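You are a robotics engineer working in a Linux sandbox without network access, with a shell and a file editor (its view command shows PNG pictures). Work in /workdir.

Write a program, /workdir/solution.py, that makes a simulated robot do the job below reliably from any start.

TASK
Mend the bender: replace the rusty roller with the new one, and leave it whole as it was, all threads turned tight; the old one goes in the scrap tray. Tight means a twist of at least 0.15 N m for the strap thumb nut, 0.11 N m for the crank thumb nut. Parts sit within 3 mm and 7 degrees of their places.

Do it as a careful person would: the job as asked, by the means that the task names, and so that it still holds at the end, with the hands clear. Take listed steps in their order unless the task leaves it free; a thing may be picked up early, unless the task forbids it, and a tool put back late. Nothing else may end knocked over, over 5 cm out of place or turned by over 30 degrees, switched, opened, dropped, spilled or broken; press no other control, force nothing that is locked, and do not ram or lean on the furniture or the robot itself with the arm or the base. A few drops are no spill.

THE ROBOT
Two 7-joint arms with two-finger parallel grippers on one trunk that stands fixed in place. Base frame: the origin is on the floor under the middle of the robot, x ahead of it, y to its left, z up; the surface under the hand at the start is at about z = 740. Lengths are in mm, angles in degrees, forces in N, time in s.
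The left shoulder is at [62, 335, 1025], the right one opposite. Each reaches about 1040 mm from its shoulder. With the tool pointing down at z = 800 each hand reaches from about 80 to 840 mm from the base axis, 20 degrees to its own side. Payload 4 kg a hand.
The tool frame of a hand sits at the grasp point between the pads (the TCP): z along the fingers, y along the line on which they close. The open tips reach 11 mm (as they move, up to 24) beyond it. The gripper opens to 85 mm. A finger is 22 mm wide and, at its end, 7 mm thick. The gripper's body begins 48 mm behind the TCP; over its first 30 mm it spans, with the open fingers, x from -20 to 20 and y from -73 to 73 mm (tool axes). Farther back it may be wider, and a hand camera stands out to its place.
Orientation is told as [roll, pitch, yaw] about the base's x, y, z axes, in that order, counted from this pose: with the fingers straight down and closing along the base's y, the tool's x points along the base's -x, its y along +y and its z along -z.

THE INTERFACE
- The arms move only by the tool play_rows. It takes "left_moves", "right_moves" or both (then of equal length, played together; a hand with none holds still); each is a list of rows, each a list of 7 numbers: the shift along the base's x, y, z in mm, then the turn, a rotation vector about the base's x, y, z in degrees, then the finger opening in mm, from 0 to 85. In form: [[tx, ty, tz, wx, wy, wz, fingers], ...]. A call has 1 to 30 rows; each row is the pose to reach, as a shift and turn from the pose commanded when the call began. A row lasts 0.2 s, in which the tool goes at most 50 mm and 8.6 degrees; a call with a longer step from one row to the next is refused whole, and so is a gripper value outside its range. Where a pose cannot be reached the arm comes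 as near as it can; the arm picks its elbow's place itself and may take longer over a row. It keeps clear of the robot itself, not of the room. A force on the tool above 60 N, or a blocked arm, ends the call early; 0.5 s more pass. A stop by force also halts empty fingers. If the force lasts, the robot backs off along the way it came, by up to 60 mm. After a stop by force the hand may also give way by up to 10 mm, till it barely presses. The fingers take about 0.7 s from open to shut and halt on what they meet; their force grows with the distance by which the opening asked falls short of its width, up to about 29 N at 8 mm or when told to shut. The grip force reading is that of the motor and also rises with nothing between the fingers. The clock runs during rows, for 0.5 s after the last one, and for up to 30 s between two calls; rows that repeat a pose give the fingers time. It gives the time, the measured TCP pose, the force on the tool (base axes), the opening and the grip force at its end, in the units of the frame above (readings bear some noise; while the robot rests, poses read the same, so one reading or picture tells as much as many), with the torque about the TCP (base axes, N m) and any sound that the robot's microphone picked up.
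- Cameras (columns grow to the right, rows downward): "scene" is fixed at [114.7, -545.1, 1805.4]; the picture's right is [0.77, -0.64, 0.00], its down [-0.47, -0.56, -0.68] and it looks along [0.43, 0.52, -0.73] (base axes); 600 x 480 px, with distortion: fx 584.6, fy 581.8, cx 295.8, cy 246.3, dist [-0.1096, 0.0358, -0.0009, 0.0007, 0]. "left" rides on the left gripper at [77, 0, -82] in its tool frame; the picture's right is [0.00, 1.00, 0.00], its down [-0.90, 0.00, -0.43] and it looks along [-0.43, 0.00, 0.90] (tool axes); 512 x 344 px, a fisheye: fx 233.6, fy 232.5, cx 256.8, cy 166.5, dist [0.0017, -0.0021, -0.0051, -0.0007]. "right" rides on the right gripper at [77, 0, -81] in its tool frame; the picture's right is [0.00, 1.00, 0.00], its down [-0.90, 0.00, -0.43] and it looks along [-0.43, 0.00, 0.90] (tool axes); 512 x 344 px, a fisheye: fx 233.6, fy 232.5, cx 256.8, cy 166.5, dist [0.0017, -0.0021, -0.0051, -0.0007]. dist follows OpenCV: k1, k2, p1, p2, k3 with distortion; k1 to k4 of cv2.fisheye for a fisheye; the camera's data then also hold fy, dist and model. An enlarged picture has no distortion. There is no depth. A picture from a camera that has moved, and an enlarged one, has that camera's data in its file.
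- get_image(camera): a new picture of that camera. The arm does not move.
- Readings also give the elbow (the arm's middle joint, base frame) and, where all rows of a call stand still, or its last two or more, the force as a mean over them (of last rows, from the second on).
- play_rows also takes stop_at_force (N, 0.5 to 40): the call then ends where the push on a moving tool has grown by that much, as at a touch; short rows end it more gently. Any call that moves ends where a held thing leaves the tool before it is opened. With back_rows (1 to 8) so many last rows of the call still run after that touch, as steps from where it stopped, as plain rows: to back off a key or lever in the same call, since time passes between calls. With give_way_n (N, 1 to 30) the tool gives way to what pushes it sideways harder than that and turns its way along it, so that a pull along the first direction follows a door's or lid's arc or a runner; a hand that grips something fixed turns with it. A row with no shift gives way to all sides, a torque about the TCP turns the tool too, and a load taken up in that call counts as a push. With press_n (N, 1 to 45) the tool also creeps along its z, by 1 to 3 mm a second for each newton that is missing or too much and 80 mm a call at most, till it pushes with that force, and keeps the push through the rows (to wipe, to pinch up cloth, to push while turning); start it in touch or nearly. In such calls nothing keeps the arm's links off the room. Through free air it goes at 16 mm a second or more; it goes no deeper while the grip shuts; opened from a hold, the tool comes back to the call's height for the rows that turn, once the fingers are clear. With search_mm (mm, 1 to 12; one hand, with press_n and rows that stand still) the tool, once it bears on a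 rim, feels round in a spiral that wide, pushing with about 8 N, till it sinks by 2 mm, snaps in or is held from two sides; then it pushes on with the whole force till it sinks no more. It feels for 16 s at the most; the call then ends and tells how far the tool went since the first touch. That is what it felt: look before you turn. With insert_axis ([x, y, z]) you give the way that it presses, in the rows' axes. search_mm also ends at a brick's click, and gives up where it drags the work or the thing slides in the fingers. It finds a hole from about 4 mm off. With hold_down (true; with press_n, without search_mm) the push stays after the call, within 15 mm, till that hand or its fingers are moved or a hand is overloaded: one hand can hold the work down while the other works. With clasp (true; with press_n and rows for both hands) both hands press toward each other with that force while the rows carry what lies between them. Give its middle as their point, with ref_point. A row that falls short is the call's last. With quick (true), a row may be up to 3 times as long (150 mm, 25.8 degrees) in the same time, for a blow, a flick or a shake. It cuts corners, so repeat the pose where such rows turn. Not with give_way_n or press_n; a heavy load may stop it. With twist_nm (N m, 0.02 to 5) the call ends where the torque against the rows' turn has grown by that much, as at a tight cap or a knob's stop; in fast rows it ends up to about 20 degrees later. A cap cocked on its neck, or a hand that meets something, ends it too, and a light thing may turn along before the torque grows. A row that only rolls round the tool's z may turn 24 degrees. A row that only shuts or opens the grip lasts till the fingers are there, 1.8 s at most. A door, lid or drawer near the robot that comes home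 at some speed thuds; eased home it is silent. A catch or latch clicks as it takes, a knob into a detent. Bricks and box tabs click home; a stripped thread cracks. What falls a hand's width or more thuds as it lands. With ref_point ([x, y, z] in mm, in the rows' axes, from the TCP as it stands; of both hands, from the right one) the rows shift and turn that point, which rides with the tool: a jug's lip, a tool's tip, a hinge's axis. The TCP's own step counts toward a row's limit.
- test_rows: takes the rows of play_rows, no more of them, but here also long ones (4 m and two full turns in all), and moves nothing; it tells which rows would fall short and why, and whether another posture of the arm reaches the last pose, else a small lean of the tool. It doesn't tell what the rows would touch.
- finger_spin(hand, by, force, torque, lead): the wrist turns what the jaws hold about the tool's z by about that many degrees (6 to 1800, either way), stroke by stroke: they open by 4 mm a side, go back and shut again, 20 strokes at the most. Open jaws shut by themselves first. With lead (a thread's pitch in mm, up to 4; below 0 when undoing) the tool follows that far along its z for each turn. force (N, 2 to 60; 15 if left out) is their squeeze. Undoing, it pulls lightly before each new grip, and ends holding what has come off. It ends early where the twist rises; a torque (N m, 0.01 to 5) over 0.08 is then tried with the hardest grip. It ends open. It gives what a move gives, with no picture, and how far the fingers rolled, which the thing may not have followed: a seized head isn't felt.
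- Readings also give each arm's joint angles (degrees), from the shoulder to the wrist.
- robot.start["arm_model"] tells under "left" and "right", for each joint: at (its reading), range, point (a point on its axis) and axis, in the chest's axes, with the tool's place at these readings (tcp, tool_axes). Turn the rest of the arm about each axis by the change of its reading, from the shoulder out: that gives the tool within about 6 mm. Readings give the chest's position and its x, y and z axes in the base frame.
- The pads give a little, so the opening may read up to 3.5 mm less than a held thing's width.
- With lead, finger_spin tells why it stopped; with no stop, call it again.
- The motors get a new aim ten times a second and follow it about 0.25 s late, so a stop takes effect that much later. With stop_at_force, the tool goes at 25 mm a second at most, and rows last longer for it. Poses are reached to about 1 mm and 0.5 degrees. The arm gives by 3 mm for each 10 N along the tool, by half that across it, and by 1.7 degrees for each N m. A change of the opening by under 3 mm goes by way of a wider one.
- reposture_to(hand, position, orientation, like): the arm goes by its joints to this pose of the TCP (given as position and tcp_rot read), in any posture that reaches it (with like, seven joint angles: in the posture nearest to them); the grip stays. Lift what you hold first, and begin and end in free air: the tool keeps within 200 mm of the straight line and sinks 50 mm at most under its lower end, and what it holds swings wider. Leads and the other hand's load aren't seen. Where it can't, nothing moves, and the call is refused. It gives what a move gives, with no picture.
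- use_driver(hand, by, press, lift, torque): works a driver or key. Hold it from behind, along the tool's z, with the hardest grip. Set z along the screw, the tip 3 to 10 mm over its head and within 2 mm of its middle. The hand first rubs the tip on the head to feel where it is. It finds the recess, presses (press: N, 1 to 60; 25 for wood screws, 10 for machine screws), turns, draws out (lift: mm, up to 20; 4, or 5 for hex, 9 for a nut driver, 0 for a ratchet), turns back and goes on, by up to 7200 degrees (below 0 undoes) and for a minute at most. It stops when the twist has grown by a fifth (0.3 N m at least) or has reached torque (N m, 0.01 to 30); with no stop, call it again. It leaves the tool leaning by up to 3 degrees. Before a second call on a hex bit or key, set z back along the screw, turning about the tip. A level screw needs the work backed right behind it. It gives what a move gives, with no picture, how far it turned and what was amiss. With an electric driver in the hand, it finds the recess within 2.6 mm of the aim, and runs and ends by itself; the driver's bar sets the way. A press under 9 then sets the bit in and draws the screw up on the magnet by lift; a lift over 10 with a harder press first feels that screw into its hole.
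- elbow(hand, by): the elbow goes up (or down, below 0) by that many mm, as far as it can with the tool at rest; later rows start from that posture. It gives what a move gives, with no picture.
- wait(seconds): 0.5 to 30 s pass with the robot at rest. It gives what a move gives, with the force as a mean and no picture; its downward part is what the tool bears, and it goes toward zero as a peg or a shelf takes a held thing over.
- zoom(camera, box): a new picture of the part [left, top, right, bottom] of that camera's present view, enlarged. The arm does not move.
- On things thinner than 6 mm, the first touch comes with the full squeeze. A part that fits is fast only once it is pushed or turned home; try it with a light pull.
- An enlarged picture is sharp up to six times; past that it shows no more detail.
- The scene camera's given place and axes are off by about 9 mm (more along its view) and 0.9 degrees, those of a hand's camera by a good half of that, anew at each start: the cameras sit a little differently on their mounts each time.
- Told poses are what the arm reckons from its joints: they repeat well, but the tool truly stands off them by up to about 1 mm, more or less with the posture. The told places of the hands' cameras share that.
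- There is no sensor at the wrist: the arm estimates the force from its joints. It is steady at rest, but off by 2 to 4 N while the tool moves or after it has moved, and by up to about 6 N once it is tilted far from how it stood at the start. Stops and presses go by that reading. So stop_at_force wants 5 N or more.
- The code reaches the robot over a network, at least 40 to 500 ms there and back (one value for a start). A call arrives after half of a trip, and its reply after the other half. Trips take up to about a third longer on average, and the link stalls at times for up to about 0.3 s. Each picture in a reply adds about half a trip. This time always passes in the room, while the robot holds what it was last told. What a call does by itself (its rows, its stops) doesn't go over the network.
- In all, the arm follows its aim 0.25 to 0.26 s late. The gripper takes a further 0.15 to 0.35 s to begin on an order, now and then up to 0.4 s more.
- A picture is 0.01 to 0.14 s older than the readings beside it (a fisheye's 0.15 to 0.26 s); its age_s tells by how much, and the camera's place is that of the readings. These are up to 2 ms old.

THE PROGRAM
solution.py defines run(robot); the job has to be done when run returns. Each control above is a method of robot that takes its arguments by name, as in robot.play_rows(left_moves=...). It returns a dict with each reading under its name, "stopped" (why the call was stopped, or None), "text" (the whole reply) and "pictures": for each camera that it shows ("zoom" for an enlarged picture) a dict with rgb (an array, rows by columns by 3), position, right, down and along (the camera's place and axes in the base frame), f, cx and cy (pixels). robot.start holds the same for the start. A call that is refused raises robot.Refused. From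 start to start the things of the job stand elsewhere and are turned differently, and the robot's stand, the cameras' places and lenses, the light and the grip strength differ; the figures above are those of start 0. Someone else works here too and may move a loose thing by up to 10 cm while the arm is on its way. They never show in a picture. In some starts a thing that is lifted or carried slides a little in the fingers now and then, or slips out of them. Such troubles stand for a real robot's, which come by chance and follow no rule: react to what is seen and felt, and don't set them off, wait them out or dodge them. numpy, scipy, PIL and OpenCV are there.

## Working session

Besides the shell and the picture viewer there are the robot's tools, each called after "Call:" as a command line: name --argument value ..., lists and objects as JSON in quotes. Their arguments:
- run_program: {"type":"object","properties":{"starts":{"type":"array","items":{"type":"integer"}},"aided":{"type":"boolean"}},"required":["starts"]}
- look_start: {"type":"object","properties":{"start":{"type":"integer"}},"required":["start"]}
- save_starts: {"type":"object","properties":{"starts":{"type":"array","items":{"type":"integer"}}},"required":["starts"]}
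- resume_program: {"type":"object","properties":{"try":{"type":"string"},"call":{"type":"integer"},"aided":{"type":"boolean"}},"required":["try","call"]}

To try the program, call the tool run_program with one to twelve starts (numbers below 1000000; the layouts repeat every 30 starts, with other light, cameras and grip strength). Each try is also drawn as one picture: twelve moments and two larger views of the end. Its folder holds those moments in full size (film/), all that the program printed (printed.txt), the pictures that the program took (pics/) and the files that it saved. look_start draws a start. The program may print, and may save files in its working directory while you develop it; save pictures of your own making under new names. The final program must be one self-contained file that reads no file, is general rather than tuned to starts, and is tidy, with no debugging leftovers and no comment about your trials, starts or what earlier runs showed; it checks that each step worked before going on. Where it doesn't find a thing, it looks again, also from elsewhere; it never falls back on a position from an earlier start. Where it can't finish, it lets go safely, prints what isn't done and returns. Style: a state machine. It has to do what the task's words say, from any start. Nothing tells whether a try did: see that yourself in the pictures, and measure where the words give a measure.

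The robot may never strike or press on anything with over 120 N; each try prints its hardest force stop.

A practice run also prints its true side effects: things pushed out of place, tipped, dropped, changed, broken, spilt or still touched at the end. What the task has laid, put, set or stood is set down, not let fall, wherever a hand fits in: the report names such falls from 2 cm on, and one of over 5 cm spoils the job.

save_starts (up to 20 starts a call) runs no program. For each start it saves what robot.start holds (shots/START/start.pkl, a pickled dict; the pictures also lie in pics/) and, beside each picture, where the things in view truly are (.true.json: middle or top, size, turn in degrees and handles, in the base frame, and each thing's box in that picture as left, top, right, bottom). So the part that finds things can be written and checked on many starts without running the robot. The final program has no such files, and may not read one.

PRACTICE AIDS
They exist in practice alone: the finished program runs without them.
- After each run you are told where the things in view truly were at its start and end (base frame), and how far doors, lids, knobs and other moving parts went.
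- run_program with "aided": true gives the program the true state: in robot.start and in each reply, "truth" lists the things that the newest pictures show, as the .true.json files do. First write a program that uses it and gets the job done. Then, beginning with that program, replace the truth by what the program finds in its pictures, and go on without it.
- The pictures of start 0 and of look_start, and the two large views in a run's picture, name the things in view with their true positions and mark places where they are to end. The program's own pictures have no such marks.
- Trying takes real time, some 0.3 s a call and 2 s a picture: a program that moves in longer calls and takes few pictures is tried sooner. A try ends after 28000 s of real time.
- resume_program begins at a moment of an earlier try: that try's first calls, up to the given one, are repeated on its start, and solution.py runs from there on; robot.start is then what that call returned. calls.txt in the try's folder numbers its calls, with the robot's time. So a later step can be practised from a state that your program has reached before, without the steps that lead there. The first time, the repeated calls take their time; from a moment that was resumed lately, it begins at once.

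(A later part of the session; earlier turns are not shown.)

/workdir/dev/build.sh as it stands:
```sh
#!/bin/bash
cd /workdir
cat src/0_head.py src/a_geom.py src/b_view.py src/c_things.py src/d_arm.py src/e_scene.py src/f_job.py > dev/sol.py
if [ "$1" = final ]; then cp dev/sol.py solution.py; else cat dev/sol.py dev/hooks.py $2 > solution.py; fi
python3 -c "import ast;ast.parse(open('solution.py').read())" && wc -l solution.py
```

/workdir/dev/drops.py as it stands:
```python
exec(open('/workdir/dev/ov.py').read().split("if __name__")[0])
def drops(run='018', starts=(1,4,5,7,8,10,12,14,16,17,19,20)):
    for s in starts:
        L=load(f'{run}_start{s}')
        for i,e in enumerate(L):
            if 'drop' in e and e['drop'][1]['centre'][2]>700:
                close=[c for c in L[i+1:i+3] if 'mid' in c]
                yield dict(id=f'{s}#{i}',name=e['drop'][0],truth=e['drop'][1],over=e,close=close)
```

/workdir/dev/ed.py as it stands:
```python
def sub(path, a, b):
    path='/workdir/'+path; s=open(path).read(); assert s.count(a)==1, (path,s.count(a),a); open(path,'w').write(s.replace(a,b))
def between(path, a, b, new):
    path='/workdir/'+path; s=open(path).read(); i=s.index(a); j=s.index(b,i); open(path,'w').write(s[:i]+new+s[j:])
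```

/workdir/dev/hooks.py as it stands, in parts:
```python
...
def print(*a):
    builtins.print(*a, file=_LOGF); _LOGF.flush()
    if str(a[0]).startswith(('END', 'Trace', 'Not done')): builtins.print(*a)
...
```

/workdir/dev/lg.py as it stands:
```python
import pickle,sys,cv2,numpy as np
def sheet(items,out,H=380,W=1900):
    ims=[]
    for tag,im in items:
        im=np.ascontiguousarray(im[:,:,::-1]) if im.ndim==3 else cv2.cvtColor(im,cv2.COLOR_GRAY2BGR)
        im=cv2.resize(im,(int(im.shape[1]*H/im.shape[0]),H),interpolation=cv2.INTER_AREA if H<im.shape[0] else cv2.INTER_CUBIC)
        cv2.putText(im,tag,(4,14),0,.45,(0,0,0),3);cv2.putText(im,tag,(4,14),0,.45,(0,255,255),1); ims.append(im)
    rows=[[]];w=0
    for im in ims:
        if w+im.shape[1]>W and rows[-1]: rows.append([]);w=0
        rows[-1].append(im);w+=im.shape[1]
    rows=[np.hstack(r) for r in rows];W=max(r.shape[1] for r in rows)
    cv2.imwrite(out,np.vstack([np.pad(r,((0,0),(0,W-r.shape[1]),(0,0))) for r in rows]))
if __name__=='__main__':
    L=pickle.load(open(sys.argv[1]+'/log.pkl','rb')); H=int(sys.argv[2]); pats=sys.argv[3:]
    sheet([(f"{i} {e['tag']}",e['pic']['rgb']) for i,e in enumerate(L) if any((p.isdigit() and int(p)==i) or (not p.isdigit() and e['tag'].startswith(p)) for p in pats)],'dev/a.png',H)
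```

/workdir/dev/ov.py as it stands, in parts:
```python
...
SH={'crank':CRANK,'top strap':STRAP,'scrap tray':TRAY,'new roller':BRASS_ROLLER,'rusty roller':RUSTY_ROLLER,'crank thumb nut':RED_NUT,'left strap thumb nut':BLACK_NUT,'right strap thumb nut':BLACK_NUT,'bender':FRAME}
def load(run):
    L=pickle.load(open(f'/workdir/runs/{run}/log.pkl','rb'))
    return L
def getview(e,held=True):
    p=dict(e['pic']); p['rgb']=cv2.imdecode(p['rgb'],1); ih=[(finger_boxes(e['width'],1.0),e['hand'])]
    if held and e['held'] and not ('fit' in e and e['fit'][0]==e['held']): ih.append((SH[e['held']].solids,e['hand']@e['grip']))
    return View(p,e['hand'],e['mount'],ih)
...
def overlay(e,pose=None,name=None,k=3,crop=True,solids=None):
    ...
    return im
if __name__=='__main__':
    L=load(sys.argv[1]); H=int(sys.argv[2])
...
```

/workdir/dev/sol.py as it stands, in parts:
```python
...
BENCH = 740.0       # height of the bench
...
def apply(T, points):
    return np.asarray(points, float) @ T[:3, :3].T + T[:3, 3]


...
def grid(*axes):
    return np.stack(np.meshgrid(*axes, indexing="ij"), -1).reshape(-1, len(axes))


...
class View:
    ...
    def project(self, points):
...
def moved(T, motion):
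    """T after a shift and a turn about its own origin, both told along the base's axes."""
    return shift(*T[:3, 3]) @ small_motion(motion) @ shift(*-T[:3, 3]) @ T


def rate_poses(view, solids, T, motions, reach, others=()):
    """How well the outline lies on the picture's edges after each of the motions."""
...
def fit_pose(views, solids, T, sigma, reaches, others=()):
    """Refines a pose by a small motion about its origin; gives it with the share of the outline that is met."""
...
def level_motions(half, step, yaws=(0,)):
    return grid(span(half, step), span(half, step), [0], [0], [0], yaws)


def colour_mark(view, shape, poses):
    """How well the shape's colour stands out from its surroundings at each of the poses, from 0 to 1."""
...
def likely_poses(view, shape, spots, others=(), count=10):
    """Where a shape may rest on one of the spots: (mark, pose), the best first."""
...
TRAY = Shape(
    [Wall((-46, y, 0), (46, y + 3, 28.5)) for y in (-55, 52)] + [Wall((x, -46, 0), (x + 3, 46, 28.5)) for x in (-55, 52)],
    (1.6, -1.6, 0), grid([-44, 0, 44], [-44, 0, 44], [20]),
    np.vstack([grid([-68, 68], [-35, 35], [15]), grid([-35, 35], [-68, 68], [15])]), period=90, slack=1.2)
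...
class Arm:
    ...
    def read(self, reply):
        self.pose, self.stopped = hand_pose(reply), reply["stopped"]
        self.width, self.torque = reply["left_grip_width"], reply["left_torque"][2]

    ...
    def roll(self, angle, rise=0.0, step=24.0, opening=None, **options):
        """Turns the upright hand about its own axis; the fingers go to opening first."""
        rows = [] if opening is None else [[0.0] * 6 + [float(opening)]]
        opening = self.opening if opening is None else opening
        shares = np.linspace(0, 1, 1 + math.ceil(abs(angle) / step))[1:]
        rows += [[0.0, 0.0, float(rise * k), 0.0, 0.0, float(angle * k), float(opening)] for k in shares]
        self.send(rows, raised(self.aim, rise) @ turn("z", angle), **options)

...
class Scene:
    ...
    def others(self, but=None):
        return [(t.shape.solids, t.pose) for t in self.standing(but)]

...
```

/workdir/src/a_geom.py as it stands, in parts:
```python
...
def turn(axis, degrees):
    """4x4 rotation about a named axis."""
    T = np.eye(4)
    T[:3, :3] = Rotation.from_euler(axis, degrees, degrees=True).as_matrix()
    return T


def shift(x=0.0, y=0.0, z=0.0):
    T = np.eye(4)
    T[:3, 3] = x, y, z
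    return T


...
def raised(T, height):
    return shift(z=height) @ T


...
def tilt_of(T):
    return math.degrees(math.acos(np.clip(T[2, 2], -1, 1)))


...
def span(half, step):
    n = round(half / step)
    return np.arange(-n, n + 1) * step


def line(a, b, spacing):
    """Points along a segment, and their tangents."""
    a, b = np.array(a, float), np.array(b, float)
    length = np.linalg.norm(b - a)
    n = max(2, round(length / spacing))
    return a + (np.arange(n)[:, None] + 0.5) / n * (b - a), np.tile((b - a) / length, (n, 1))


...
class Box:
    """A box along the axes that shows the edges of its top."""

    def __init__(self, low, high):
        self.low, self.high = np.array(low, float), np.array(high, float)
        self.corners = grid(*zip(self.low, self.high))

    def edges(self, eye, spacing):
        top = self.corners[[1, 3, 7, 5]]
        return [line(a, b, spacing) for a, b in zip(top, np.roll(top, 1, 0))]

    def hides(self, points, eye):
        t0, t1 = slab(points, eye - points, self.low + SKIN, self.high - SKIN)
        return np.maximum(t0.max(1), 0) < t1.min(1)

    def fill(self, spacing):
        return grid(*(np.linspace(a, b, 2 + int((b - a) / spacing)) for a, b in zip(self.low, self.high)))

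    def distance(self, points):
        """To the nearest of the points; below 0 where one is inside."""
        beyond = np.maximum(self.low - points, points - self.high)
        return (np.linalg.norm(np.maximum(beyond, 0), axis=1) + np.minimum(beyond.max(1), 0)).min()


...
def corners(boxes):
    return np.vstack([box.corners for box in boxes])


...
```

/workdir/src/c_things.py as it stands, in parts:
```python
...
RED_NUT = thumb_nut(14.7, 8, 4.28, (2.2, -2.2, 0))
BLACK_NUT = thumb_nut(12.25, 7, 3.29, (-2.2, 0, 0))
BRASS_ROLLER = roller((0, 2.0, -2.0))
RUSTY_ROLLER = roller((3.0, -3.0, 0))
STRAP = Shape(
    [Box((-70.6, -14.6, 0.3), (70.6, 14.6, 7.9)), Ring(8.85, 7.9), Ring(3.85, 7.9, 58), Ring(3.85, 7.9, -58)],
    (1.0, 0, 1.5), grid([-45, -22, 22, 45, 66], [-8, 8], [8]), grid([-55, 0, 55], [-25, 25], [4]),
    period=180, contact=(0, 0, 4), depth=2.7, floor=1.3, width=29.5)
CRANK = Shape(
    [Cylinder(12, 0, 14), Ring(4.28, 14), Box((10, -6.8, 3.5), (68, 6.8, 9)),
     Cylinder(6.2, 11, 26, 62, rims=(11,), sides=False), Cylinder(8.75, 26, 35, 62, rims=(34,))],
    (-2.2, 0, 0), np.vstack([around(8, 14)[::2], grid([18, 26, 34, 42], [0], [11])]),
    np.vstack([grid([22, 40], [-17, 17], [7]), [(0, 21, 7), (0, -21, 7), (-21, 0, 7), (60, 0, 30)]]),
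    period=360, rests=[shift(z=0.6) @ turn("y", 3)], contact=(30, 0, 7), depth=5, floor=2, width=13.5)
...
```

```bash
cd /workdir; dev/build.sh; cd dev; cat > t9.py <<'E'
exec(open('drops.py').read())
for d in sorted(drops(), key=lambda d:(d['name'][-9:],d['truth']['tilt'])):
    t=d['truth']; b=d['over']['poses']['bender'][:3,3]
    print(d['id'],d['name'][:14],np.round(np.array(t['centre'])-b).astype(int).tolist(),t['tilt'],len(d['close']), end=' | ')
print(); print(t)
E
python3 t9.py; grep -h "left the\|thud\|slipped" ../runs/01[46]_start*/log.txt | cut -c1-150
```

```text
1451 solution.py
8#16 crank [-131, -58, 19] 3 2 | 16#16 crank [-164, -76, 19] 3 2 | 14#16 crank [-30, 1, 102] 4 2 | 1#16 crank [-116, 62, 11] 88 2 | 4#16 crank [-135, -13, 11] 88 2 | 5#17 crank [-91, -103, 11] 88 2 | 7#16 crank [-120, -60, 11] 88 2 | 19#17 crank [-172, 22, 11] 88 2 | 20#16 crank [-157, -49, 11] 88 2 | 5#48 new roller [72, 71, 26] 0 2 | 7#48 new roller [42, 140, 26] 0 2 | 8#42 new roller [-15, 81, 58] 0 2 | 17#40 new roller [-23, -118, 26] 0 2 | 19#51 new roller [-1, -154, 26] 0 2 | 1#44 new roller [-108, -44, 17] 90 2 | 10#40 new roller [-137, -33, 14] 105 2 | 16#42 new roller [-14, 148, 14] 105 2 | 20#42 new roller [-72, 158, 14] 105 2 | 1#20 left strap thu [-86, -68, 7] 0 2 | 4#10 crank thumb nu [-29, -82, 39] 0 2 | 4#24 right strap th [-34, -209, 7] 0 2 | 5#22 left strap thu [-24, -336, 7] 0 2 | 5#27 right strap th [0, -180, 7] 0 2 | 7#10 crank thumb nu [-71, -183, 7] 0 2 | 7#20 left strap thu [-132, 28, 7] 0 2 | 8#10 crank thumb nu [-48, -164, 7] 0 2 | 10#18 left strap thu [-111, 23, 7] 0 2 | 10#22 right strap th [0, -58, 75] 0 2 | 12#10 crank thumb nu [0, 0, 113] 0 2 | 14#20 left strap thu [-102, -61, 7] 0 2 | 16#24 right strap th [0, -58, 75] 0 2 | 17#18 left strap thu [-58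, 46, 39] 0 2 | 17#22 right strap th [-92, 7, 7] 0 2 | 19#22 left strap thu [-176, -122, 7] 0 2 | 19#26 right strap th [0, -58, 75] 0 2 | 20#10 crank thumb nu [-3, -176, 7] 0 2 | 20#20 left strap thu [0, 58, 75] 0 2 | 20#24 right strap th [-113, 13, 7] 0 2 | 7#24 right strap th [10, -152, 10] 50 2 | 8#20 left strap thu [-67, -168, 10] 50 2 | 16#20 left strap thu [-86, 28, 10] 50 2 | 4#20 left strap thu [-24, -6, 44] 90 2 | 10#10 crank thumb nu [-82, -210, 14] 90 2 | 14#24 right strap th [-161, 62, 12] 90 2 | 19#10 crank thumb nu [-21, -132, 15] 134 2 | 1#10 crank thumb nu [-51, -191, 7] 180 2 | 5#10 crank thumb nu [-10, -231, 7] 180 2 | 8#24 right strap th [-48, -65, 39] 180 2 | 14#10 crank thumb nu [124, 114, 7] 180 2 | 16#10 crank thumb nu [-35, -207, 7] 180 2 | 17#10 crank thumb nu [-169, -15, 7] 180 2 | 1#32 top strap [-51, 165, 4] 0 2 | 4#30 top strap [1, 0, 58] 0 2 | 5#34 top strap [0, -1, 58] 0 2 | 7#30 top strap [-115, 164, 4] 0 2 | 14#45 top strap [0, 2, 58] 0 2 | 16#30 top strap [-91, 13, 4] 0 2 | 17#28 top strap [-165, 81, 4] 0 2 | 19#32 top strap [0, 0, 58] 0 2 | 10#28 top strap [-35, 113, 27] 19 2 | 20#30 top strap [-19, -45, 45] 43 2 | 8#30 top strap [-19, 146, 4] 180 2 | 1#38 rusty roller [0, 0, 58] 0 2 | 17#34 rusty roller [96, -61, 30] 0 2 | 20#36 rusty roller [0, 0, 58] 0 2 | 19#45 rusty roller [3, -10, 128] 25 2 | 5#41 rusty roller [92, -70, 14] 105 2 | 7#36 rusty roller [146, -95, 14] 105 2 | 8#36 rusty roller [92, -46, 14] 105 2 | 10#34 rusty roller [91, -39, 14] 105 2 | 16#36 rusty roller [118, -33, 14] 105 2 | 
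{'name': 'rusty roller', 'centre': [664.0, 77.0, 754.0], 'size': [36.0, 36.0, 52.0], 'yaw': -152.0, 'tilt': 105, 'foot_top_z': [724.0, 783.0]}
      ! 258 play_rows stopped in row 10 (left hand): the held thing left the tool; the commanded pose is now the measured one at [449.7, 18.4, 838.8]
Mishap: the arm was stopped (stopped in row 10 (left hand): the held thing left the tool; the commanded pose is now the measured one).
      ! 235 play_rows stopped in row 11 (left hand): the held thing left the tool; the commanded pose is now the measured one at [626.6, 172.1, 873.0]
Mishap: the arm was stopped (stopped in row 11 (left hand): the held thing left the tool; the commanded pose is now the measured one).
Mishap: the top strap slipped out of the fingers.
```

```bash
cd /workdir/dev; cat > t9.py <<'E'
exec(open('drops.py').read())
def spots_for(e,name):
    B=e['poses']['bender']; x,y=B[:2,3]
    spots = grid(x + np.arange(-FRONT, 300, 5), y + np.arange(-440, WALL, 5), [BENCH]).astype(float)
    loc=apply(np.linalg.inv(B),spots)
    for box in FRAME.solids[:2]:
        spots[((loc[:,:2]>box.low[:2])&(loc[:,:2]<box.high[:2])).all(1),2]=BENCH+box.high[2]
    known=[apply(T,SH[n].points) for n,T in e['poses'].items() if T is not None and n not in (name,'bender')]
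    known=np.vstack(known+[np.zeros((1,3))])
    return spots[cKDTree(known[:,:2]).query(spots[:,:2])[0]>6]
for d in sorted(drops(), key=lambda d:(d['name'][-9:],d['truth']['tilt'])):
    t=d['truth']; e=d['over']; b=e['poses']['bender'][:3,3]; c=np.array(t['centre']); sh=SH[d['name']]
    if c[2]-b[2]>50 and np.hypot(*(c-b)[:2])<60: continue
    v=getview(e); t0=time.time()
    f=likely_poses(v,sh,spots_for(e,d['name']),others(e,d['name']))
    ds=[np.linalg.norm((apply(p,(sh.points.min(0)+sh.points.max(0))/2)-c)[:2]) for m,p in f]
    r=[i for i,x in enumerate(ds) if x<30]
    print(d['id'],d['name'][:14],np.round(c-b).astype(int).tolist(),t['tilt'],'rank',r[:1],[(round(f[i][0],2),round(ds[i])) for i in r[:1]],'top',[round(m,2) for m,p in f[:3]],round(time.time()-t0,1))
E
python3 t9.py
```

```text
8#16 crank [-131, -58, 19] 3 rank [0] [(np.float64(0.69), 2)] top [np.float64(0.69), np.float64(0.29), np.float64(0.27)] 1.9
16#16 crank [-164, -76, 19] 3 rank [0] [(np.float64(0.74), 2)] top [np.float64(0.74), np.float64(0.32), np.float64(0.31)] 1.9
1#16 crank [-116, 62, 11] 88 rank [] [] top [np.float64(0.86), np.float64(0.49), np.float64(0.47)] 1.9
4#16 crank [-135, -13, 11] 88 rank [1] [(np.float64(0.46), 16)] top [np.float64(0.46), np.float64(0.46), np.float64(0.43)] 1.9
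5#17 crank [-91, -103, 11] 88 rank [0] [(np.float64(0.5), 5)] top [np.float64(0.5), np.float64(0.49), np.float64(0.38)] 1.9
7#16 crank [-120, -60, 11] 88 rank [0] [(np.float64(0.49), 5)] top [np.float64(0.49), np.float64(0.44), np.float64(0.22)] 1.8
19#17 crank [-172, 22, 11] 88 rank [] [] top [np.float64(0.79), np.float64(0.72), np.float64(0.64)] 1.9
20#16 crank [-157, -49, 11] 88 rank [0] [(np.float64(0.48), 16)] top [np.float64(0.48), np.float64(0.47), np.float64(0.28)] 1.8
5#48 new roller [72, 71, 26] 0 rank [0] [(np.float64(0.83), 1)] top [np.float64(0.83), np.float64(0.07), np.float64(0.07)] 0.1
7#48 new roller [42, 140, 26] 0 rank [0] [(np.float64(0.79), 4)] top [np.float64(0.79), np.float64(0.32), np.float64(0.27)] 0.2
8#42 new roller [-15, 81, 58] 0 rank [0] [(np.float64(0.83), 1)] top [np.float64(0.83), np.float64(0.29), np.float64(0.18)] 0.1
17#40 new roller [-23, -118, 26] 0 rank [0] [(np.float64(0.23), 1)] top [np.float64(0.23), np.float64(0.14), np.float64(0.14)] 0.1
19#51 new roller [-1, -154, 26] 0 rank [0] [(np.float64(0.44), 3)] top [np.float64(0.44), np.float64(0.16), np.float64(0.12)] 0.1
1#44 new roller [-108, -44, 17] 90 rank [0] [(np.float64(0.26), 23)] top [np.float64(0.26), np.float64(0.13), np.float64(0.05)] 0.1
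10#40 new roller [-137, -33, 14] 105 rank [0] [(np.float64(0.51), 15)] top [np.float64(0.51), np.float64(0.26), np.float64(0.26)] 0.2
16#42 new roller [-14, 148, 14] 105 rank [0] [(np.float64(0.51), 15)] top [np.float64(0.51), np.float64(0.19), np.float64(0.06)] 0.1
20#42 new roller [-72, 158, 14] 105 rank [0] [(np.float64(0.5), 14)] top [np.float64(0.5), np.float64(0.23), np.float64(0.19)] 0.1
1#20 left strap thu [-86, -68, 7] 0 rank [] [] top [np.float64(0.79), np.float64(0.36), np.float64(0.35)] 0.1
4#10 crank thumb nu [-29, -82, 39] 0 rank [0] [(np.float64(0.79), 3)] top [np.float64(0.79), np.float64(0.74), np.float64(0.6)] 0.1
4#24 right strap th [-34, -209, 7] 0 rank [0] [(np.float64(0.67), 3)] top [np.float64(0.67), np.float64(0.55), np.float64(0.51)] 0.1
5#22 left strap thu [-24, -336, 7] 0 rank [0] [(np.float64(0.8), 2)] top [np.float64(0.8), np.float64(0.52), np.float64(0.34)] 0.1
5#27 right strap th [0, -180, 7] 0 rank [1] [(np.float64(0.79), 2)] top [np.float64(0.8), np.float64(0.79), np.float64(0.54)] 0.1
7#10 crank thumb nu [-71, -183, 7] 0 rank [0] [(np.float64(0.91), 4)] top [np.float64(0.91), np.float64(0.77), np.float64(0.56)] 0.1
7#20 left strap thu [-132, 28, 7] 0 rank [0] [(np.float64(0.78), 4)] top [np.float64(0.78), np.float64(0.59), np.float64(0.52)] 0.1
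8#10 crank thumb nu [-48, -164, 7] 0 rank [0] [(np.float64(0.87), 4)] top [np.float64(0.87), np.float64(0.75), np.float64(0.5)] 0.1
10#18 left strap thu [-111, 23, 7] 0 rank [] [] top [np.float64(0.61), np.float64(0.54), np.float64(0.46)] 0.1
14#20 left strap thu [-102, -61, 7] 0 rank [0] [(np.float64(0.72), 2)] top [np.float64(0.72), np.float64(0.47), np.float64(0.46)] 0.1
17#18 left strap thu [-58, 46, 39] 0 rank [0] [(np.float64(0.6), 1)] top [np.float64(0.6), np.float64(0.38), np.float64(0.31)] 0.1
17#22 right strap th [-92, 7, 7] 0 rank [0] [(np.float64(0.57), 2)] top [np.float64(0.57), np.float64(0.53), np.float64(0.36)] 0.1
19#22 left strap thu [-176, -122, 7] 0 rank [0] [(np.float64(0.85), 2)] top [np.float64(0.85), np.float64(0.71), np.float64(0.66)] 0.1
20#10 crank thumb nu [-3, -176, 7] 0 rank [1] [(np.float64(0.76), 1)] top [np.float64(0.81), np.float64(0.76), np.float64(0.33)] 0.1
20#24 right strap th [-113, 13, 7] 0 rank [0] [(np.float64(0.66), 1)] top [np.float64(0.66), np.float64(0.56), np.float64(0.32)] 0.1
7#24 right strap th [10, -152, 10] 50 rank [0] [(np.float64(0.79), 10)] top [np.float64(0.79), np.float64(0.74), np.float64(0.61)] 0.1
8#20 left strap thu [-67, -168, 10] 50 rank [0] [(np.float64(0.65), 1)] top [np.float64(0.65), np.float64(0.53), np.float64(0.48)] 0.1
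16#20 left strap thu [-86, 28, 10] 50 rank [0] [(np.float64(0.73), 3)] top [np.float64(0.73), np.float64(0.65), np.float64(0.34)] 0.1
4#20 left strap thu [-24, -6, 44] 90 rank [2] [(np.float64(0.47), 3)] top [np.float64(0.55), np.float64(0.55), np.float64(0.47)] 0.1
10#10 crank thumb nu [-82, -210, 14] 90 rank [1] [(np.float64(0.62), 4)] top [np.float64(0.73), np.float64(0.62), np.float64(0.46)] 0.1
14#24 right strap th [-161, 62, 12] 90 rank [0] [(np.float64(0.69), 3)] top [np.float64(0.69), np.float64(0.63), np.float64(0.52)] 0.1
19#10 crank thumb nu [-21, -132, 15] 134 rank [1] [(np.float64(0.7), 2)] top [np.float64(0.8), np.float64(0.7), np.float64(0.43)] 0.1
1#10 crank thumb nu [-51, -191, 7] 180 rank [0] [(np.float64(0.85), 3)] top [np.float64(0.85), np.float64(0.83), np.float64(0.43)] 0.1
5#10 crank thumb nu [-10, -231, 7] 180 rank [1] [(np.float64(0.83), 1)] top [np.float64(0.83), np.float64(0.83), np.float64(0.55)] 0.1
8#24 right strap th [-48, -65, 39] 180 rank [0] [(np.float64(0.73), 1)] top [np.float64(0.73), np.float64(0.64), np.float64(0.52)] 0.1
14#10 crank thumb nu [124, 114, 7] 180 rank [0] [(np.float64(0.9), 1)] top [np.float64(0.9), np.float64(0.72), np.float64(0.49)] 0.1
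16#10 crank thumb nu [-35, -207, 7] 180 rank [0] [(np.float64(0.82), 3)] top [np.float64(0.82), np.float64(0.74), np.float64(0.36)] 0.1
17#10 crank thumb nu [-169, -15, 7] 180 rank [0] [(np.float64(0.85), 2)] top [np.float64(0.85), np.float64(0.73), np.float64(0.4)] 0.1
1#32 top strap [-51, 165, 4] 0 rank [0] [(np.float64(0.86), 1)] top [np.float64(0.86), np.float64(0.43), np.float64(0.39)] 1.2
7#30 top strap [-115, 164, 4] 0 rank [0] [(np.float64(0.84), 4)] top [np.float64(0.84), np.float64(0.4), np.float64(0.2)] 1.1
16#30 top strap [-91, 13, 4] 0 rank [0] [(np.float64(0.92), 1)] top [np.float64(0.92), np.float64(0.48), np.float64(0.42)] 1.3
17#28 top strap [-165, 81, 4] 0 rank [0] [(np.float64(0.88), 1)] top [np.float64(0.88), np.float64(0.53), np.float64(0.45)] 1.2
10#28 top strap [-35, 113, 27] 19 rank [0] [(np.float64(0.41), 26)] top [np.float64(0.41), np.float64(0.38), np.float64(0.26)] 1.3
20#30 top strap [-19, -45, 45] 43 rank [] [] top [np.float64(0.24), np.float64(0.22), np.float64(0.2)] 1.2
8#30 top strap [-19, 146, 4] 180 rank [0] [(np.float64(0.91), 2)] top [np.float64(0.91), np.float64(0.48), np.float64(0.44)] 1.4
17#34 rusty roller [96, -61, 30] 0 rank [] [] top [np.float64(0.47), np.float64(0.32), np.float64(0.28)] 0.2
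5#41 rusty roller [92, -70, 14] 105 rank [2] [(np.float64(0.4), 13)] top [np.float64(0.65), np.float64(0.41), np.float64(0.4)] 0.2
7#36 rusty roller [146, -95, 14] 105 rank [6] [(np.float64(0.16), 15)] top [np.float64(0.52), np.float64(0.52), np.float64(0.48)] 0.2
8#36 rusty roller [92, -46, 14] 105 rank [3] [(np.float64(0.41), 16)] top [np.float64(0.51), np.float64(0.5), np.float64(0.42)] 0.2
10#34 rusty roller [91, -39, 14] 105 rank [3] [(np.float64(0.34), 16)] top [np.float64(0.46), np.float64(0.43), np.float64(0.35)] 0.2
16#36 rusty roller [118, -33, 14] 105 rank [3] [(np.float64(0.24), 6)] top [np.float64(0.46), np.float64(0.38), np.float64(0.26)] 0.2
```

```bash
cd /workdir; python3 - <<'E'
exec(open('dev/ed.py').read())
sub('src/a_geom.py','''    """A box along the axes that shows the edges of its top."""
''','''    """A box along the axes that shows the edges of its top, or of a side where it is seen from there."""
''')
sub('src/a_geom.py','''        top = self.corners[[1, 3, 7, 5]]
        return [line(a, b, spacing) for a, b in zip(top, np.roll(top, 1, 0))]
''','''        beyond = (eye - np.clip(eye, self.low, self.high)) * (1, 1, 3)
        axis = np.abs(beyond).argmax()
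        level = (self.high if beyond[axis] > 0 else self.low)[axis]
        face = self.corners[self.corners[:, axis] == level][[0, 1, 3, 2]]
        return [line(a, b, spacing) for a, b in zip(face, np.roll(face, 1, 0))]
''')
E
dev/build.sh; cd dev; cat > t10.py <<'E'
exec(open('drops.py').read())
RESTS={RED_NUT:[('y',a) for a in (0,50,90,135,180)],BLACK_NUT:[('y',a) for a in (0,50,90,135,180)],BRASS_ROLLER:[('y',0),('y',97)],RUSTY_ROLLER:[('y',0),('y',97)],
 CRANK:[('y',3),('x',88),('x',-88)],STRAP:[('y',0),('y',20),('y',-20),('x',45),('x',-45)]}
def attitudes(shape):
    mid=(shape.points.min(0)+shape.points.max(0))/2
    for ax,a in RESTS[shape]:
        rest=turn(ax,a)@shift(*-mid); rest=raised(rest,-apply(rest,shape.points)[:,2].min())
        period = shape.period or 360 * (abs(rest[2, 2]) < 0.9)
        for yaw in np.arange(0,period or 1,12 if shape.period else 20): yield turn('z',yaw)@rest
def make_out(shape,views,xy,others):
    motions=grid(span(21,3),span(21,3),[0,4,20,32],[0],[0],[0]); found=[]
    for A in attitudes(shape):
        T=shift(*xy,BENCH)@A
        marks=sum(rate_poses(v,shape.solids,T,motions,3.0,others) for v in views)/len(views)
        top=np.argsort(-marks)[:20]; poses=np.array([shift(*m[:3])@T for m in motions[top]])
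        col=np.mean([colour_mark(v,shape,poses) for v in views],0)
        m=marks[top]*np.sqrt(col); found.append((m.max(),poses[m.argmax()],col[m.argmax()]))
    found.sort(key=lambda e:-e[0]); fits=[]
    for m,T,col in found[:8]:
        P,met=fit_pose(views,shape.solids,T,[3,3,3,6,6,6],(3,2,1.5,1,.7,.5),others)
        fits.append((met,P,m,col))
    return sorted(fits,key=lambda e:-e[0])
if __name__=='__main__':
  rng=np.random.default_rng(0)
  for d in sorted(drops(), key=lambda d:(d['name'][-9:],d['truth']['tilt'])):
    t=d['truth']; e=d['over']; b=e['poses']['bender'][:3,3]; c=np.array(t['centre']); sh=SH[d['name']]
    if c[2]-b[2]>50 and np.hypot(*(c-b)[:2])<60: continue
    if len(sys.argv)>1 and sys.argv[1] not in d['name']: continue
    views=[getview(x) for x in d['close']]; t0=time.time()
    f=make_out(sh,views,c[:2]+rng.uniform(-12,12,2),others(e,d['name']))
    met,P,m,col=f[0]; mid=(sh.points.min(0)+sh.points.max(0))/2
    if sh is CRANK: mid=(29.5,0,20)
    alt=[x for x in f if np.degrees(np.arccos(np.clip(x[1][:3,2]@P[:3,2],-1,1)))>25]
    print(d['id'],d['name'][:11],t['tilt'],f'-> {tilt_of(P):.0f} met {met:.2f} m {m:.2f} col {col:.2f} err',np.round(apply(P,mid)-c,1).tolist(),'alt',[(round(x[0],2),round(tilt_of(x[1]))) for x in alt[:1]],round(time.time()-t0,1))
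E
python3 t10.py
```

```text
1454 solution.py
8#16 crank 3 -> 2 met 0.83 m 0.70 col 0.72 err [0.0, 0.2, 2.7] alt [(0.28, 86)] 5.6
16#16 crank 3 -> 3 met 0.81 m 0.68 col 0.69 err [-1.2, -0.2, 0.5] alt [] 5.7
1#16 crank 88 -> 92 met 0.70 m 0.46 col 0.58 err [19.2, 17.7, 0.2] alt [(0.66, 88)] 5.5
4#16 crank 88 -> 88 met 0.67 m 0.53 col 0.74 err [-0.9, -0.6, -3.2] alt [(0.38, 5)] 5.8
5#17 crank 88 -> 90 met 0.62 m 0.38 col 0.43 err [0.2, 0.6, 0.2] alt [(0.39, 90)] 5.5
7#16 crank 88 -> 88 met 0.67 m 0.57 col 0.75 err [1.2, -0.0, -0.3] alt [(0.44, 89)] 5.3
19#17 crank 88 -> 87 met 0.66 m 0.42 col 0.44 err [-1.4, 0.2, -1.4] alt [(0.37, 5)] 5.5
20#16 crank 88 -> 92 met 0.75 m 0.44 col 0.49 err [22.7, -13.5, 0.2] alt [(0.7, 88)] 5.7
5#48 new roller 0 -> 0 met 0.95 m 0.92 col 0.92 err [-0.2, -0.1, -0.4] alt [(0.32, 102)] 2.0
7#48 new roller 0 -> 1 met 0.86 m 0.78 col 0.67 err [1.7, 0.7, 3.0] alt [(0.26, 99)] 2.0
8#42 new roller 0 -> 0 met 0.80 m 0.85 col 0.78 err [0.2, -0.4, -1.9] alt [(0.35, 99)] 1.1
17#40 new roller 0 -> 0 met 0.87 m 0.89 col 0.93 err [-0.5, -0.1, 0.3] alt [(0.41, 94)] 1.9
19#51 new roller 0 -> 0 met 0.83 m 0.94 col 0.95 err [-0.0, 0.1, -0.6] alt [(0.3, 101)] 2.2
1#44 new roller 90 -> 94 met 0.48 m 0.45 col 0.77 err [2.4, 2.0, 4.4] alt [(0.31, 96)] 2.2
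10#40 new roller 105 -> 104 met 0.75 m 0.46 col 0.55 err [0.8, -0.5, -0.2] alt [(0.32, 1)] 2.2
16#42 new roller 105 -> 98 met 0.32 m 0.26 col 0.67 err [2.3, 2.6, 21.1] alt [(0.32, 1)] 2.2
20#42 new roller 105 -> 101 met 0.37 m 0.33 col 0.75 err [3.6, 1.0, 20.6] alt [(0.34, 2)] 2.2
1#20 left strap  0 -> 2 met 0.84 m 0.71 col 0.58 err [-0.1, -0.3, 3.3] alt [(0.68, 174)] 3.4
4#10 crank thumb 0 -> 49 met 0.27 m 0.00 col 0.05 err [-22.0, -11.9, -27.2] alt [(0.26, 50)] 0.5
4#24 right strap 0 -> 4 met 0.91 m 0.79 col 0.82 err [-0.5, 0.2, 0.5] alt [(0.7, 178)] 3.5
5#22 left strap  0 -> 3 met 0.97 m 0.80 col 0.83 err [0.2, 0.2, 0.3] alt [(0.58, 49)] 3.3
5#27 right strap 0 -> 1 met 0.97 m 0.85 col 0.84 err [0.6, -0.6, 1.5] alt [(0.72, 179)] 3.2
7#10 crank thumb 0 -> 2 met 0.90 m 0.94 col 0.98 err [0.7, -1.7, 2.4] alt [(0.65, 178)] 3.3
7#20 left strap  0 -> 2 met 0.85 m 0.83 col 0.80 err [1.0, -0.5, 3.4] alt [(0.66, 177)] 3.2
8#10 crank thumb 0 -> 3 met 0.91 m 0.91 col 0.99 err [1.2, 0.3, 2.4] alt [(0.69, 176)] 3.1
10#18 left strap  0 -> 5 met 0.82 m 0.79 col 0.67 err [0.5, -1.0, 3.3] alt [(0.7, 177)] 2.9
14#20 left strap  0 -> 2 met 0.97 m 0.77 col 0.65 err [0.7, -1.2, 1.7] alt [(0.66, 177)] 3.1
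17#18 left strap  0 -> 136 met 0.52 m 0.50 col 0.57 err [2.5, 0.5, 7.7] alt [(0.37, 148)] 1.7
17#22 right strap 0 -> 1 met 0.96 m 0.70 col 0.64 err [-0.5, -0.6, 1.4] alt [(0.65, 177)] 3.2
19#22 left strap  0 -> 3 met 0.98 m 0.85 col 0.79 err [-0.3, 0.1, 1.0] alt [(0.71, 177)] 3.2
20#10 crank thumb 0 -> 1 met 0.94 m 0.92 col 0.97 err [-0.2, -0.3, 1.6] alt [(0.65, 176)] 3.2
20#24 right strap 0 -> 4 met 0.98 m 0.76 col 0.67 err [-0.2, -0.4, 0.9] alt [(0.69, 178)] 3.2
7#24 right strap 50 -> 50 met 0.86 m 0.81 col 0.98 err [1.4, -1.4, 4.6] alt [(0.67, 1)] 3.1
8#20 left strap  50 -> 51 met 0.88 m 0.74 col 0.95 err [-0.0, 0.0, -0.0] alt [(0.58, 4)] 3.1
16#20 left strap  50 -> 49 met 0.88 m 0.76 col 0.87 err [-0.8, -0.8, -1.1] alt [(0.68, 131)] 3.3
4#20 left strap  90 -> 0 met 0.00 m 0.00 col 0.00 err [-17.9, -10.7, -36.5] alt [(0.0, 50)] 0.2
10#10 crank thumb 90 -> 90 met 0.89 m 0.44 col 0.72 err [0.1, 0.5, 0.7] alt [(0.72, 90)] 3.8
14#24 right strap 90 -> 174 met 0.57 m 0.57 col 0.96 err [-1.3, 1.4, -1.2] alt [(0.55, 139)] 3.7
19#10 crank thumb 134 -> 135 met 0.93 m 0.81 col 0.99 err [0.1, 0.2, -0.2] alt [(0.82, 45)] 3.7
1#10 crank thumb 180 -> 179 met 0.93 m 0.92 col 0.98 err [0.1, -0.5, 2.1] alt [(0.82, 2)] 3.8
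5#10 crank thumb 180 -> 178 met 0.95 m 0.96 col 0.98 err [-0.7, -0.7, 1.9] alt [(0.84, 2)] 3.7
8#24 right strap 180 -> 50 met 0.26 m 0.00 col 0.00 err [-19.7, -14.2, -28.6] alt [(0.2, 48)] 0.4
14#10 crank thumb 180 -> 180 met 0.95 m 0.94 col 0.96 err [-0.2, -1.2, 2.2] alt [(0.84, 3)] 3.4
16#10 crank thumb 180 -> 177 met 0.83 m 0.90 col 0.97 err [-0.5, 0.1, 1.1] alt [(0.77, 3)] 3.4
17#10 crank thumb 180 -> 180 met 0.85 m 0.95 col 0.96 err [-0.1, -0.6, 2.3] alt [(0.71, 4)] 3.3
1#32 top strap 0 -> 1 met 0.87 m 0.90 col 0.96 err [-0.9, -0.1, -1.0] alt [(0.57, 34)] 5.7
7#30 top strap 0 -> 3 met 0.86 m 0.90 col 0.98 err [1.7, 1.3, 2.2] alt [(0.56, 37)] 5.5
16#30 top strap 0 -> 24 met 0.36 m 0.45 col 0.69 err [5.3, -1.3, 26.5] alt [(0.35, 3)] 4.2
17#28 top strap 0 -> 1 met 0.89 m 0.87 col 0.98 err [-0.2, -0.0, 1.7] alt [(0.49, 32)] 5.4
10#28 top strap 19 -> 19 met 0.95 m 0.70 col 0.82 err [-0.4, -0.0, 0.8] alt [(0.39, 29)] 4.7
20#30 top strap 43 -> 41 met 0.79 m 0.42 col 0.46 err [0.2, 0.9, 0.2] alt [(0.35, 1)] 3.1
8#30 top strap 180 -> 1 met 0.42 m 0.59 col 0.97 err [0.2, -0.1, 0.3] alt [(0.23, 43)] 5.6
17#34 rusty rolle 0 -> 0 met 0.81 m 0.00 col 0.00 err [0.1, -0.0, 0.1] alt [(0.41, 96)] 2.0
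5#41 rusty rolle 105 -> 101 met 0.66 m 0.24 col 0.25 err [0.4, -0.8, 0.9] alt [(0.49, 95)] 2.0
7#36 rusty rolle 105 -> 98 met 0.44 m 0.32 col 0.41 err [3.0, -2.4, 2.1] alt [(0.3, 104)] 2.1
8#36 rusty rolle 105 -> 101 met 0.62 m 0.34 col 0.40 err [-0.4, -0.2, 1.3] alt [(0.32, 98)] 2.1
10#34 rusty rolle 105 -> 98 met 0.57 m 0.33 col 0.48 err [-0.2, -0.4, 0.7] alt [(0.43, 4)] 2.2
16#36 rusty rolle 105 -> 100 met 0.46 m 0.21 col 0.22 err [0.9, 0.5, -1.8] alt [(0.31, 97)] 2.2
```

```bash
cd /workdir/dev; cat > t11.py <<'E'
exec(open('t10.py').read().split("if __name__")[0])
ims=[]
for d in drops():
    if d['id'] not in sys.argv[1:]: continue
    t=d['truth']; e=d['over']; c=np.array(t['centre']); sh=SH[d['name']]
    views=[getview(x) for x in d['close']]
    f=make_out(sh,views,c[:2],others(e,d['name']))
    print(d['id'],t,[(round(x[0],2),round(tilt_of(x[1]))) for x in f])
    for x in d['close']: ims.append((d['id'],overlay(x,f[0][1],d['name'])))
sheet(ims,'/workdir/dev/a.png',330)
E
python3 t11.py 1#16 20#16 8#30 1#44 14#24
```

```text
1#16 {'name': 'bender crank', 'centre': [430.0, 172.0, 751.0], 'size': [83.0, 24.0, 40.0], 'yaw': -45.0, 'tilt': 88, 'foot_top_z': [735.0, 766.0]} [(0.7, 92), (0.42, 5), (0.41, 87), (0.35, 6), (0.31, 91), (0.3, 88), (0.29, 8), (0.27, 91)]
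1#44 {'name': 'new roller', 'centre': [438.0, 66.0, 757.0], 'size': [36.0, 36.0, 52.0], 'yaw': -106.0, 'tilt': 90, 'foot_top_z': [733.0, 780.0]} [(0.46, 94), (0.39, 0), (0.29, 94), (0.27, 99), (0.26, 94), (0.19, 101), (0.17, 98), (0.15, 95)]
8#30 {'name': 'top strap', 'centre': [627.0, 357.0, 744.0], 'size': [142.0, 30.0, 8.0], 'yaw': -174.0, 'tilt': 180, 'foot_top_z': [740.0, 748.0]} [(0.36, 2), (0.34, 19), (0.29, 1), (0.26, 13), (0.24, 43), (0.22, 19), (0.22, 41), (0.2, 44)]
14#24 {'name': 'strap thumb nut', 'centre': [385.0, 271.0, 752.0], 'size': [25.0, 25.0, 15.0], 'yaw': -153.0, 'tilt': 90, 'foot_top_z': [735.0, 768.0]} [(0.58, 134), (0.57, 175), (0.48, 134), (0.44, 2), (0.44, 56), (0.42, 135), (0.4, 51), (0.39, 52)]
20#16 {'name': 'bender crank', 'centre': [389.0, 61.0, 751.0], 'size': [83.0, 24.0, 40.0], 'yaw': -121.0, 'tilt': 88, 'foot_top_z': [735.0, 766.0]} [(0.75, 92), (0.72, 88), (0.34, 97), (0.32, 1), (0.31, 2), (0.31, 6), (0.29, 1), (0.27, 94)]
```

View /workdir/dev/a.png

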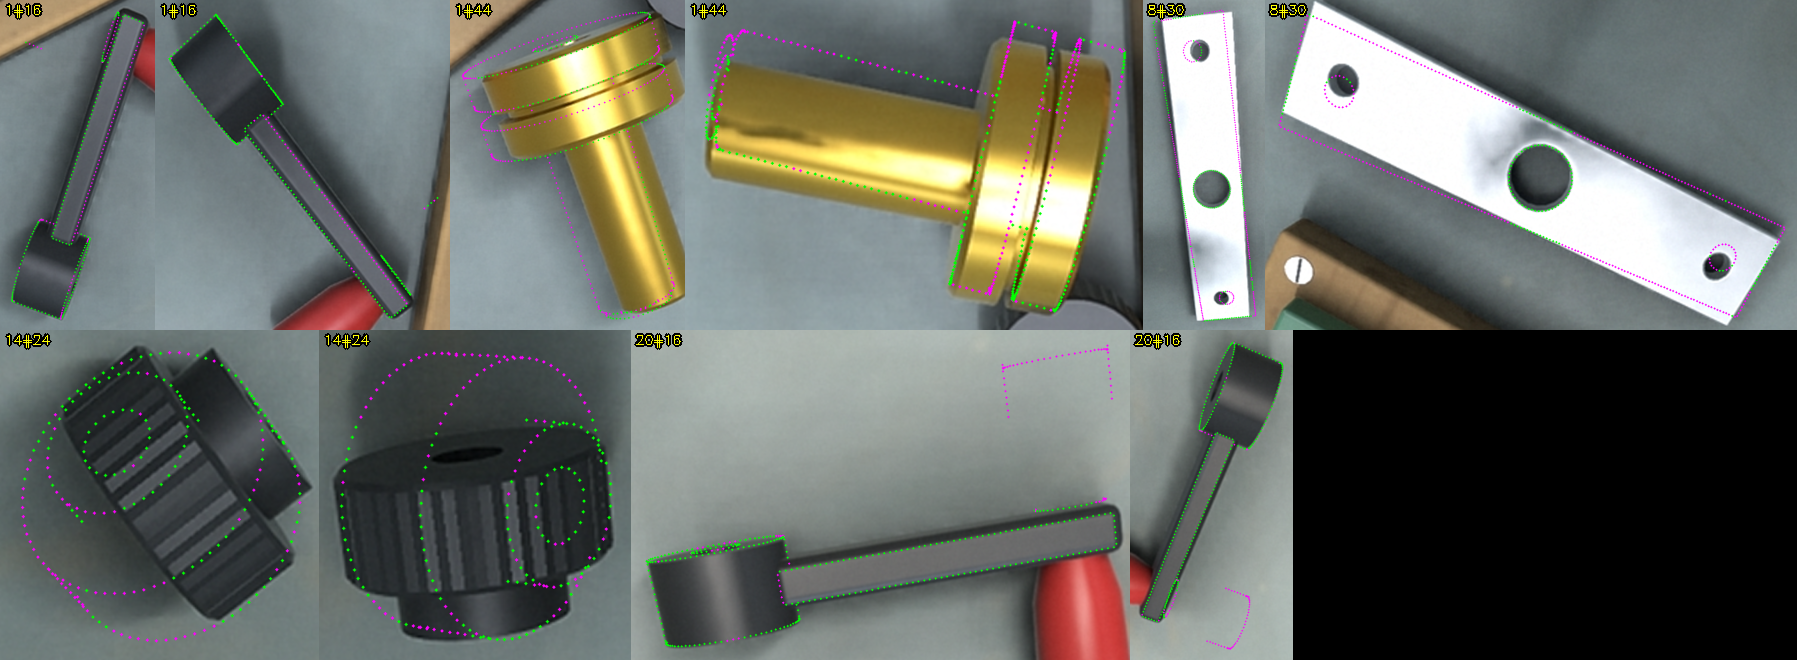

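```bash
cd /workdir/dev; cat > t11.py <<'E'
exec(open('t10.py').read().split("if __name__")[0])
ims=[]
for d in drops():
    if d['id'] not in sys.argv[1:]: continue
    t=d['truth']; e=d['over']; c=np.array(t['centre']); sh=SH[d['name']]
    views=[getview(x) for x in d['close']]
    f=make_out(sh,views,c[:2],others(e,d['name'])); T=f[0][1]
    for v in views:
        # unwrap the plane through the handle's axis that faces the camera
        o=apply(T,(62,0,0)); z=T[:3,2]; x=np.cross(v.eye-o,z); x/=np.linalg.norm(x)
        X,Z=np.meshgrid(np.arange(-16,16,.1),np.arange(46,-2,-.1))
        px=v.project(o+X[...,None]*x+Z[...,None]*z).astype(np.float32)
        im=cv2.remap(v.rgb,px,None,cv2.INTER_CUBIC)
        for zz in range(0,46,5): cv2.line(im,(0,int((46-zz)*10)),(12,int((46-zz)*10)),(255,255,0),1); cv2.putText(im,str(zz),(14,int((46-zz)*10)+4),0,.35,(255,255,0))
        for r in (-8.75,-6.2,6.2,8.75): cv2.line(im,(int((r+16)*10),0),(int((r+16)*10),480),(0,255,0),1)
        ims.append((d['id'],im))
sheet(ims,'/workdir/dev/a.png',480)
E
python3 t11.py 4#16 7#16
```

```text
(no output)
```

View /workdir/dev/a.png

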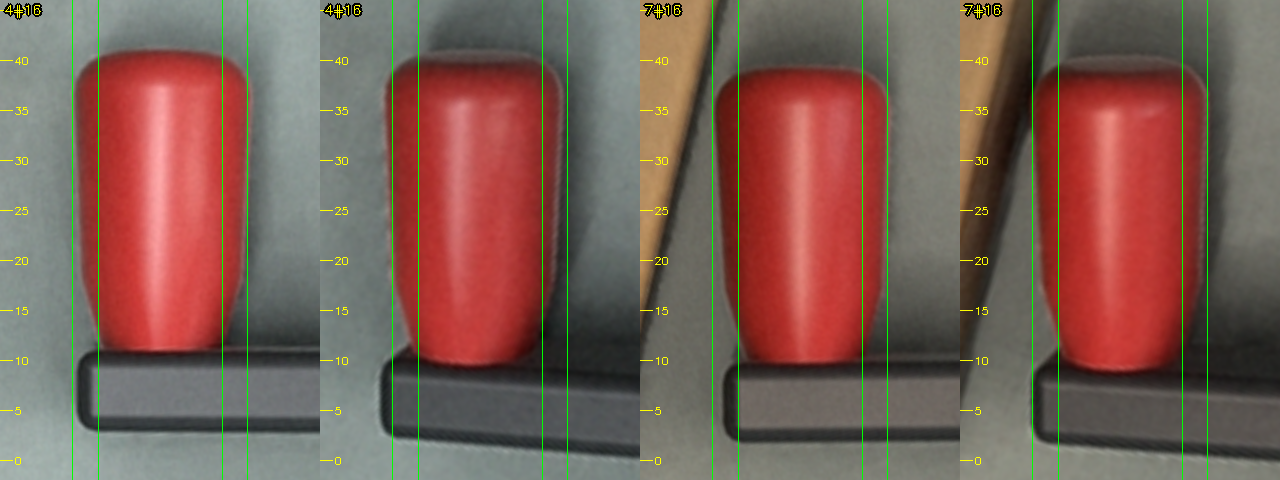

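```bash
cd /workdir/dev; cat > t12.py <<'E'
exec(open('ov.py').read().split("if __name__")[0])
ims=[]
for s in (0,2,3,6,7,11,13,15,18,21,26,28):
    L=load(f'016_start{s}'); out={}
    for i,e in enumerate(L):
        if e['state']=='survey' and e['pic'].get('model')=='fisheye' and e['poses']['scrap tray'] is not None:
            v=getview(e); T=e['poses']['scrap tray']; motions=level_motions(6,2)
            ed=rate_poses(v,TRAY.solids,T,motions,3.0,others(e,'scrap tray')); P=moved(T,motions[ed.argmax()])
            out[i]=(round(float(ed.max()),2),round(float(colour_mark(v,TRAY,P[None])[0]),2))
    print(s,np.round(T[:2,3]-L[-1]['poses']['bender'][:2,3]),list(out.values())[:3])
    if s in(13,26): ims.append((s,overlay(L[list(out)[1]],T,'scrap tray',k=2,crop=False)))
sheet(ims,'/workdir/dev/a.png',500)
E
python3 t12.py
```

```text
0 [  14. -221.] [(0.97, 0.93), (0.96, 0.93), (0.96, 0.91)]
2 [  38. -252.] [(0.99, 0.95), (0.99, 0.95), (0.99, 0.95)]
3 [  97. -239.] [(0.99, 0.94), (0.99, 0.94), (0.99, 0.94)]
6 [  58. -240.] [(0.97, 0.95), (0.98, 0.94), (0.98, 0.93)]
7 [  82. -246.] [(0.99, 0.94), (0.99, 0.95), (0.99, 0.95)]
11 [  79. -189.] [(0.99, 0.94), (0.99, 0.94), (0.99, 0.93)]
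13 [ 106. -219.] [(0.7, 0.0), (0.7, 0.0), (0.69, 0.0)]
15 [  94. -171.] [(0.98, 0.92), (0.98, 0.92), (0.98, 0.91)]
18 [  80. -208.] [(0.99, 0.94), (0.99, 0.94), (0.99, 0.95)]
21 [  16. -187.] [(0.99, 0.92), (0.99, 0.9), (0.99, 0.9)]
26 [ 180. -177.] [(0.4, 0.0), (0.41, 0.0), (0.41, 0.0)]
28 [  91. -206.] [(0.98, 0.89), (0.98, 0.92), (0.98, 0.91)]Traceback (most recent call last):
  File "/workdir/dev/t12.py", line 12, in <module>
    sheet(ims,'/workdir/dev/a.png',500)
    ~~~~~^^^^^^^^^^^^^^^^^^^^^^^^^^^^^^
  File "/workdir/dev/lg.py", line 7, in sheet
    cv2.putText(im,tag,(4,14),0,.45,(0,0,0),3);cv2.putText(im,tag,(4,14),0,.45,(0,255,255),1); ims.append(im)
    ~~~~~~~~~~~^^^^^^^^^^^^^^^^^^^^^^^^^^^^^^^
cv2.error: OpenCV(4.12.0) :-1: error: (-5:Bad argument) in function 'putText'
> Overload resolution failed:
>  - Can't convert object to 'str' for 'text'
>  - Can't convert object to 'str' for 'text'
```

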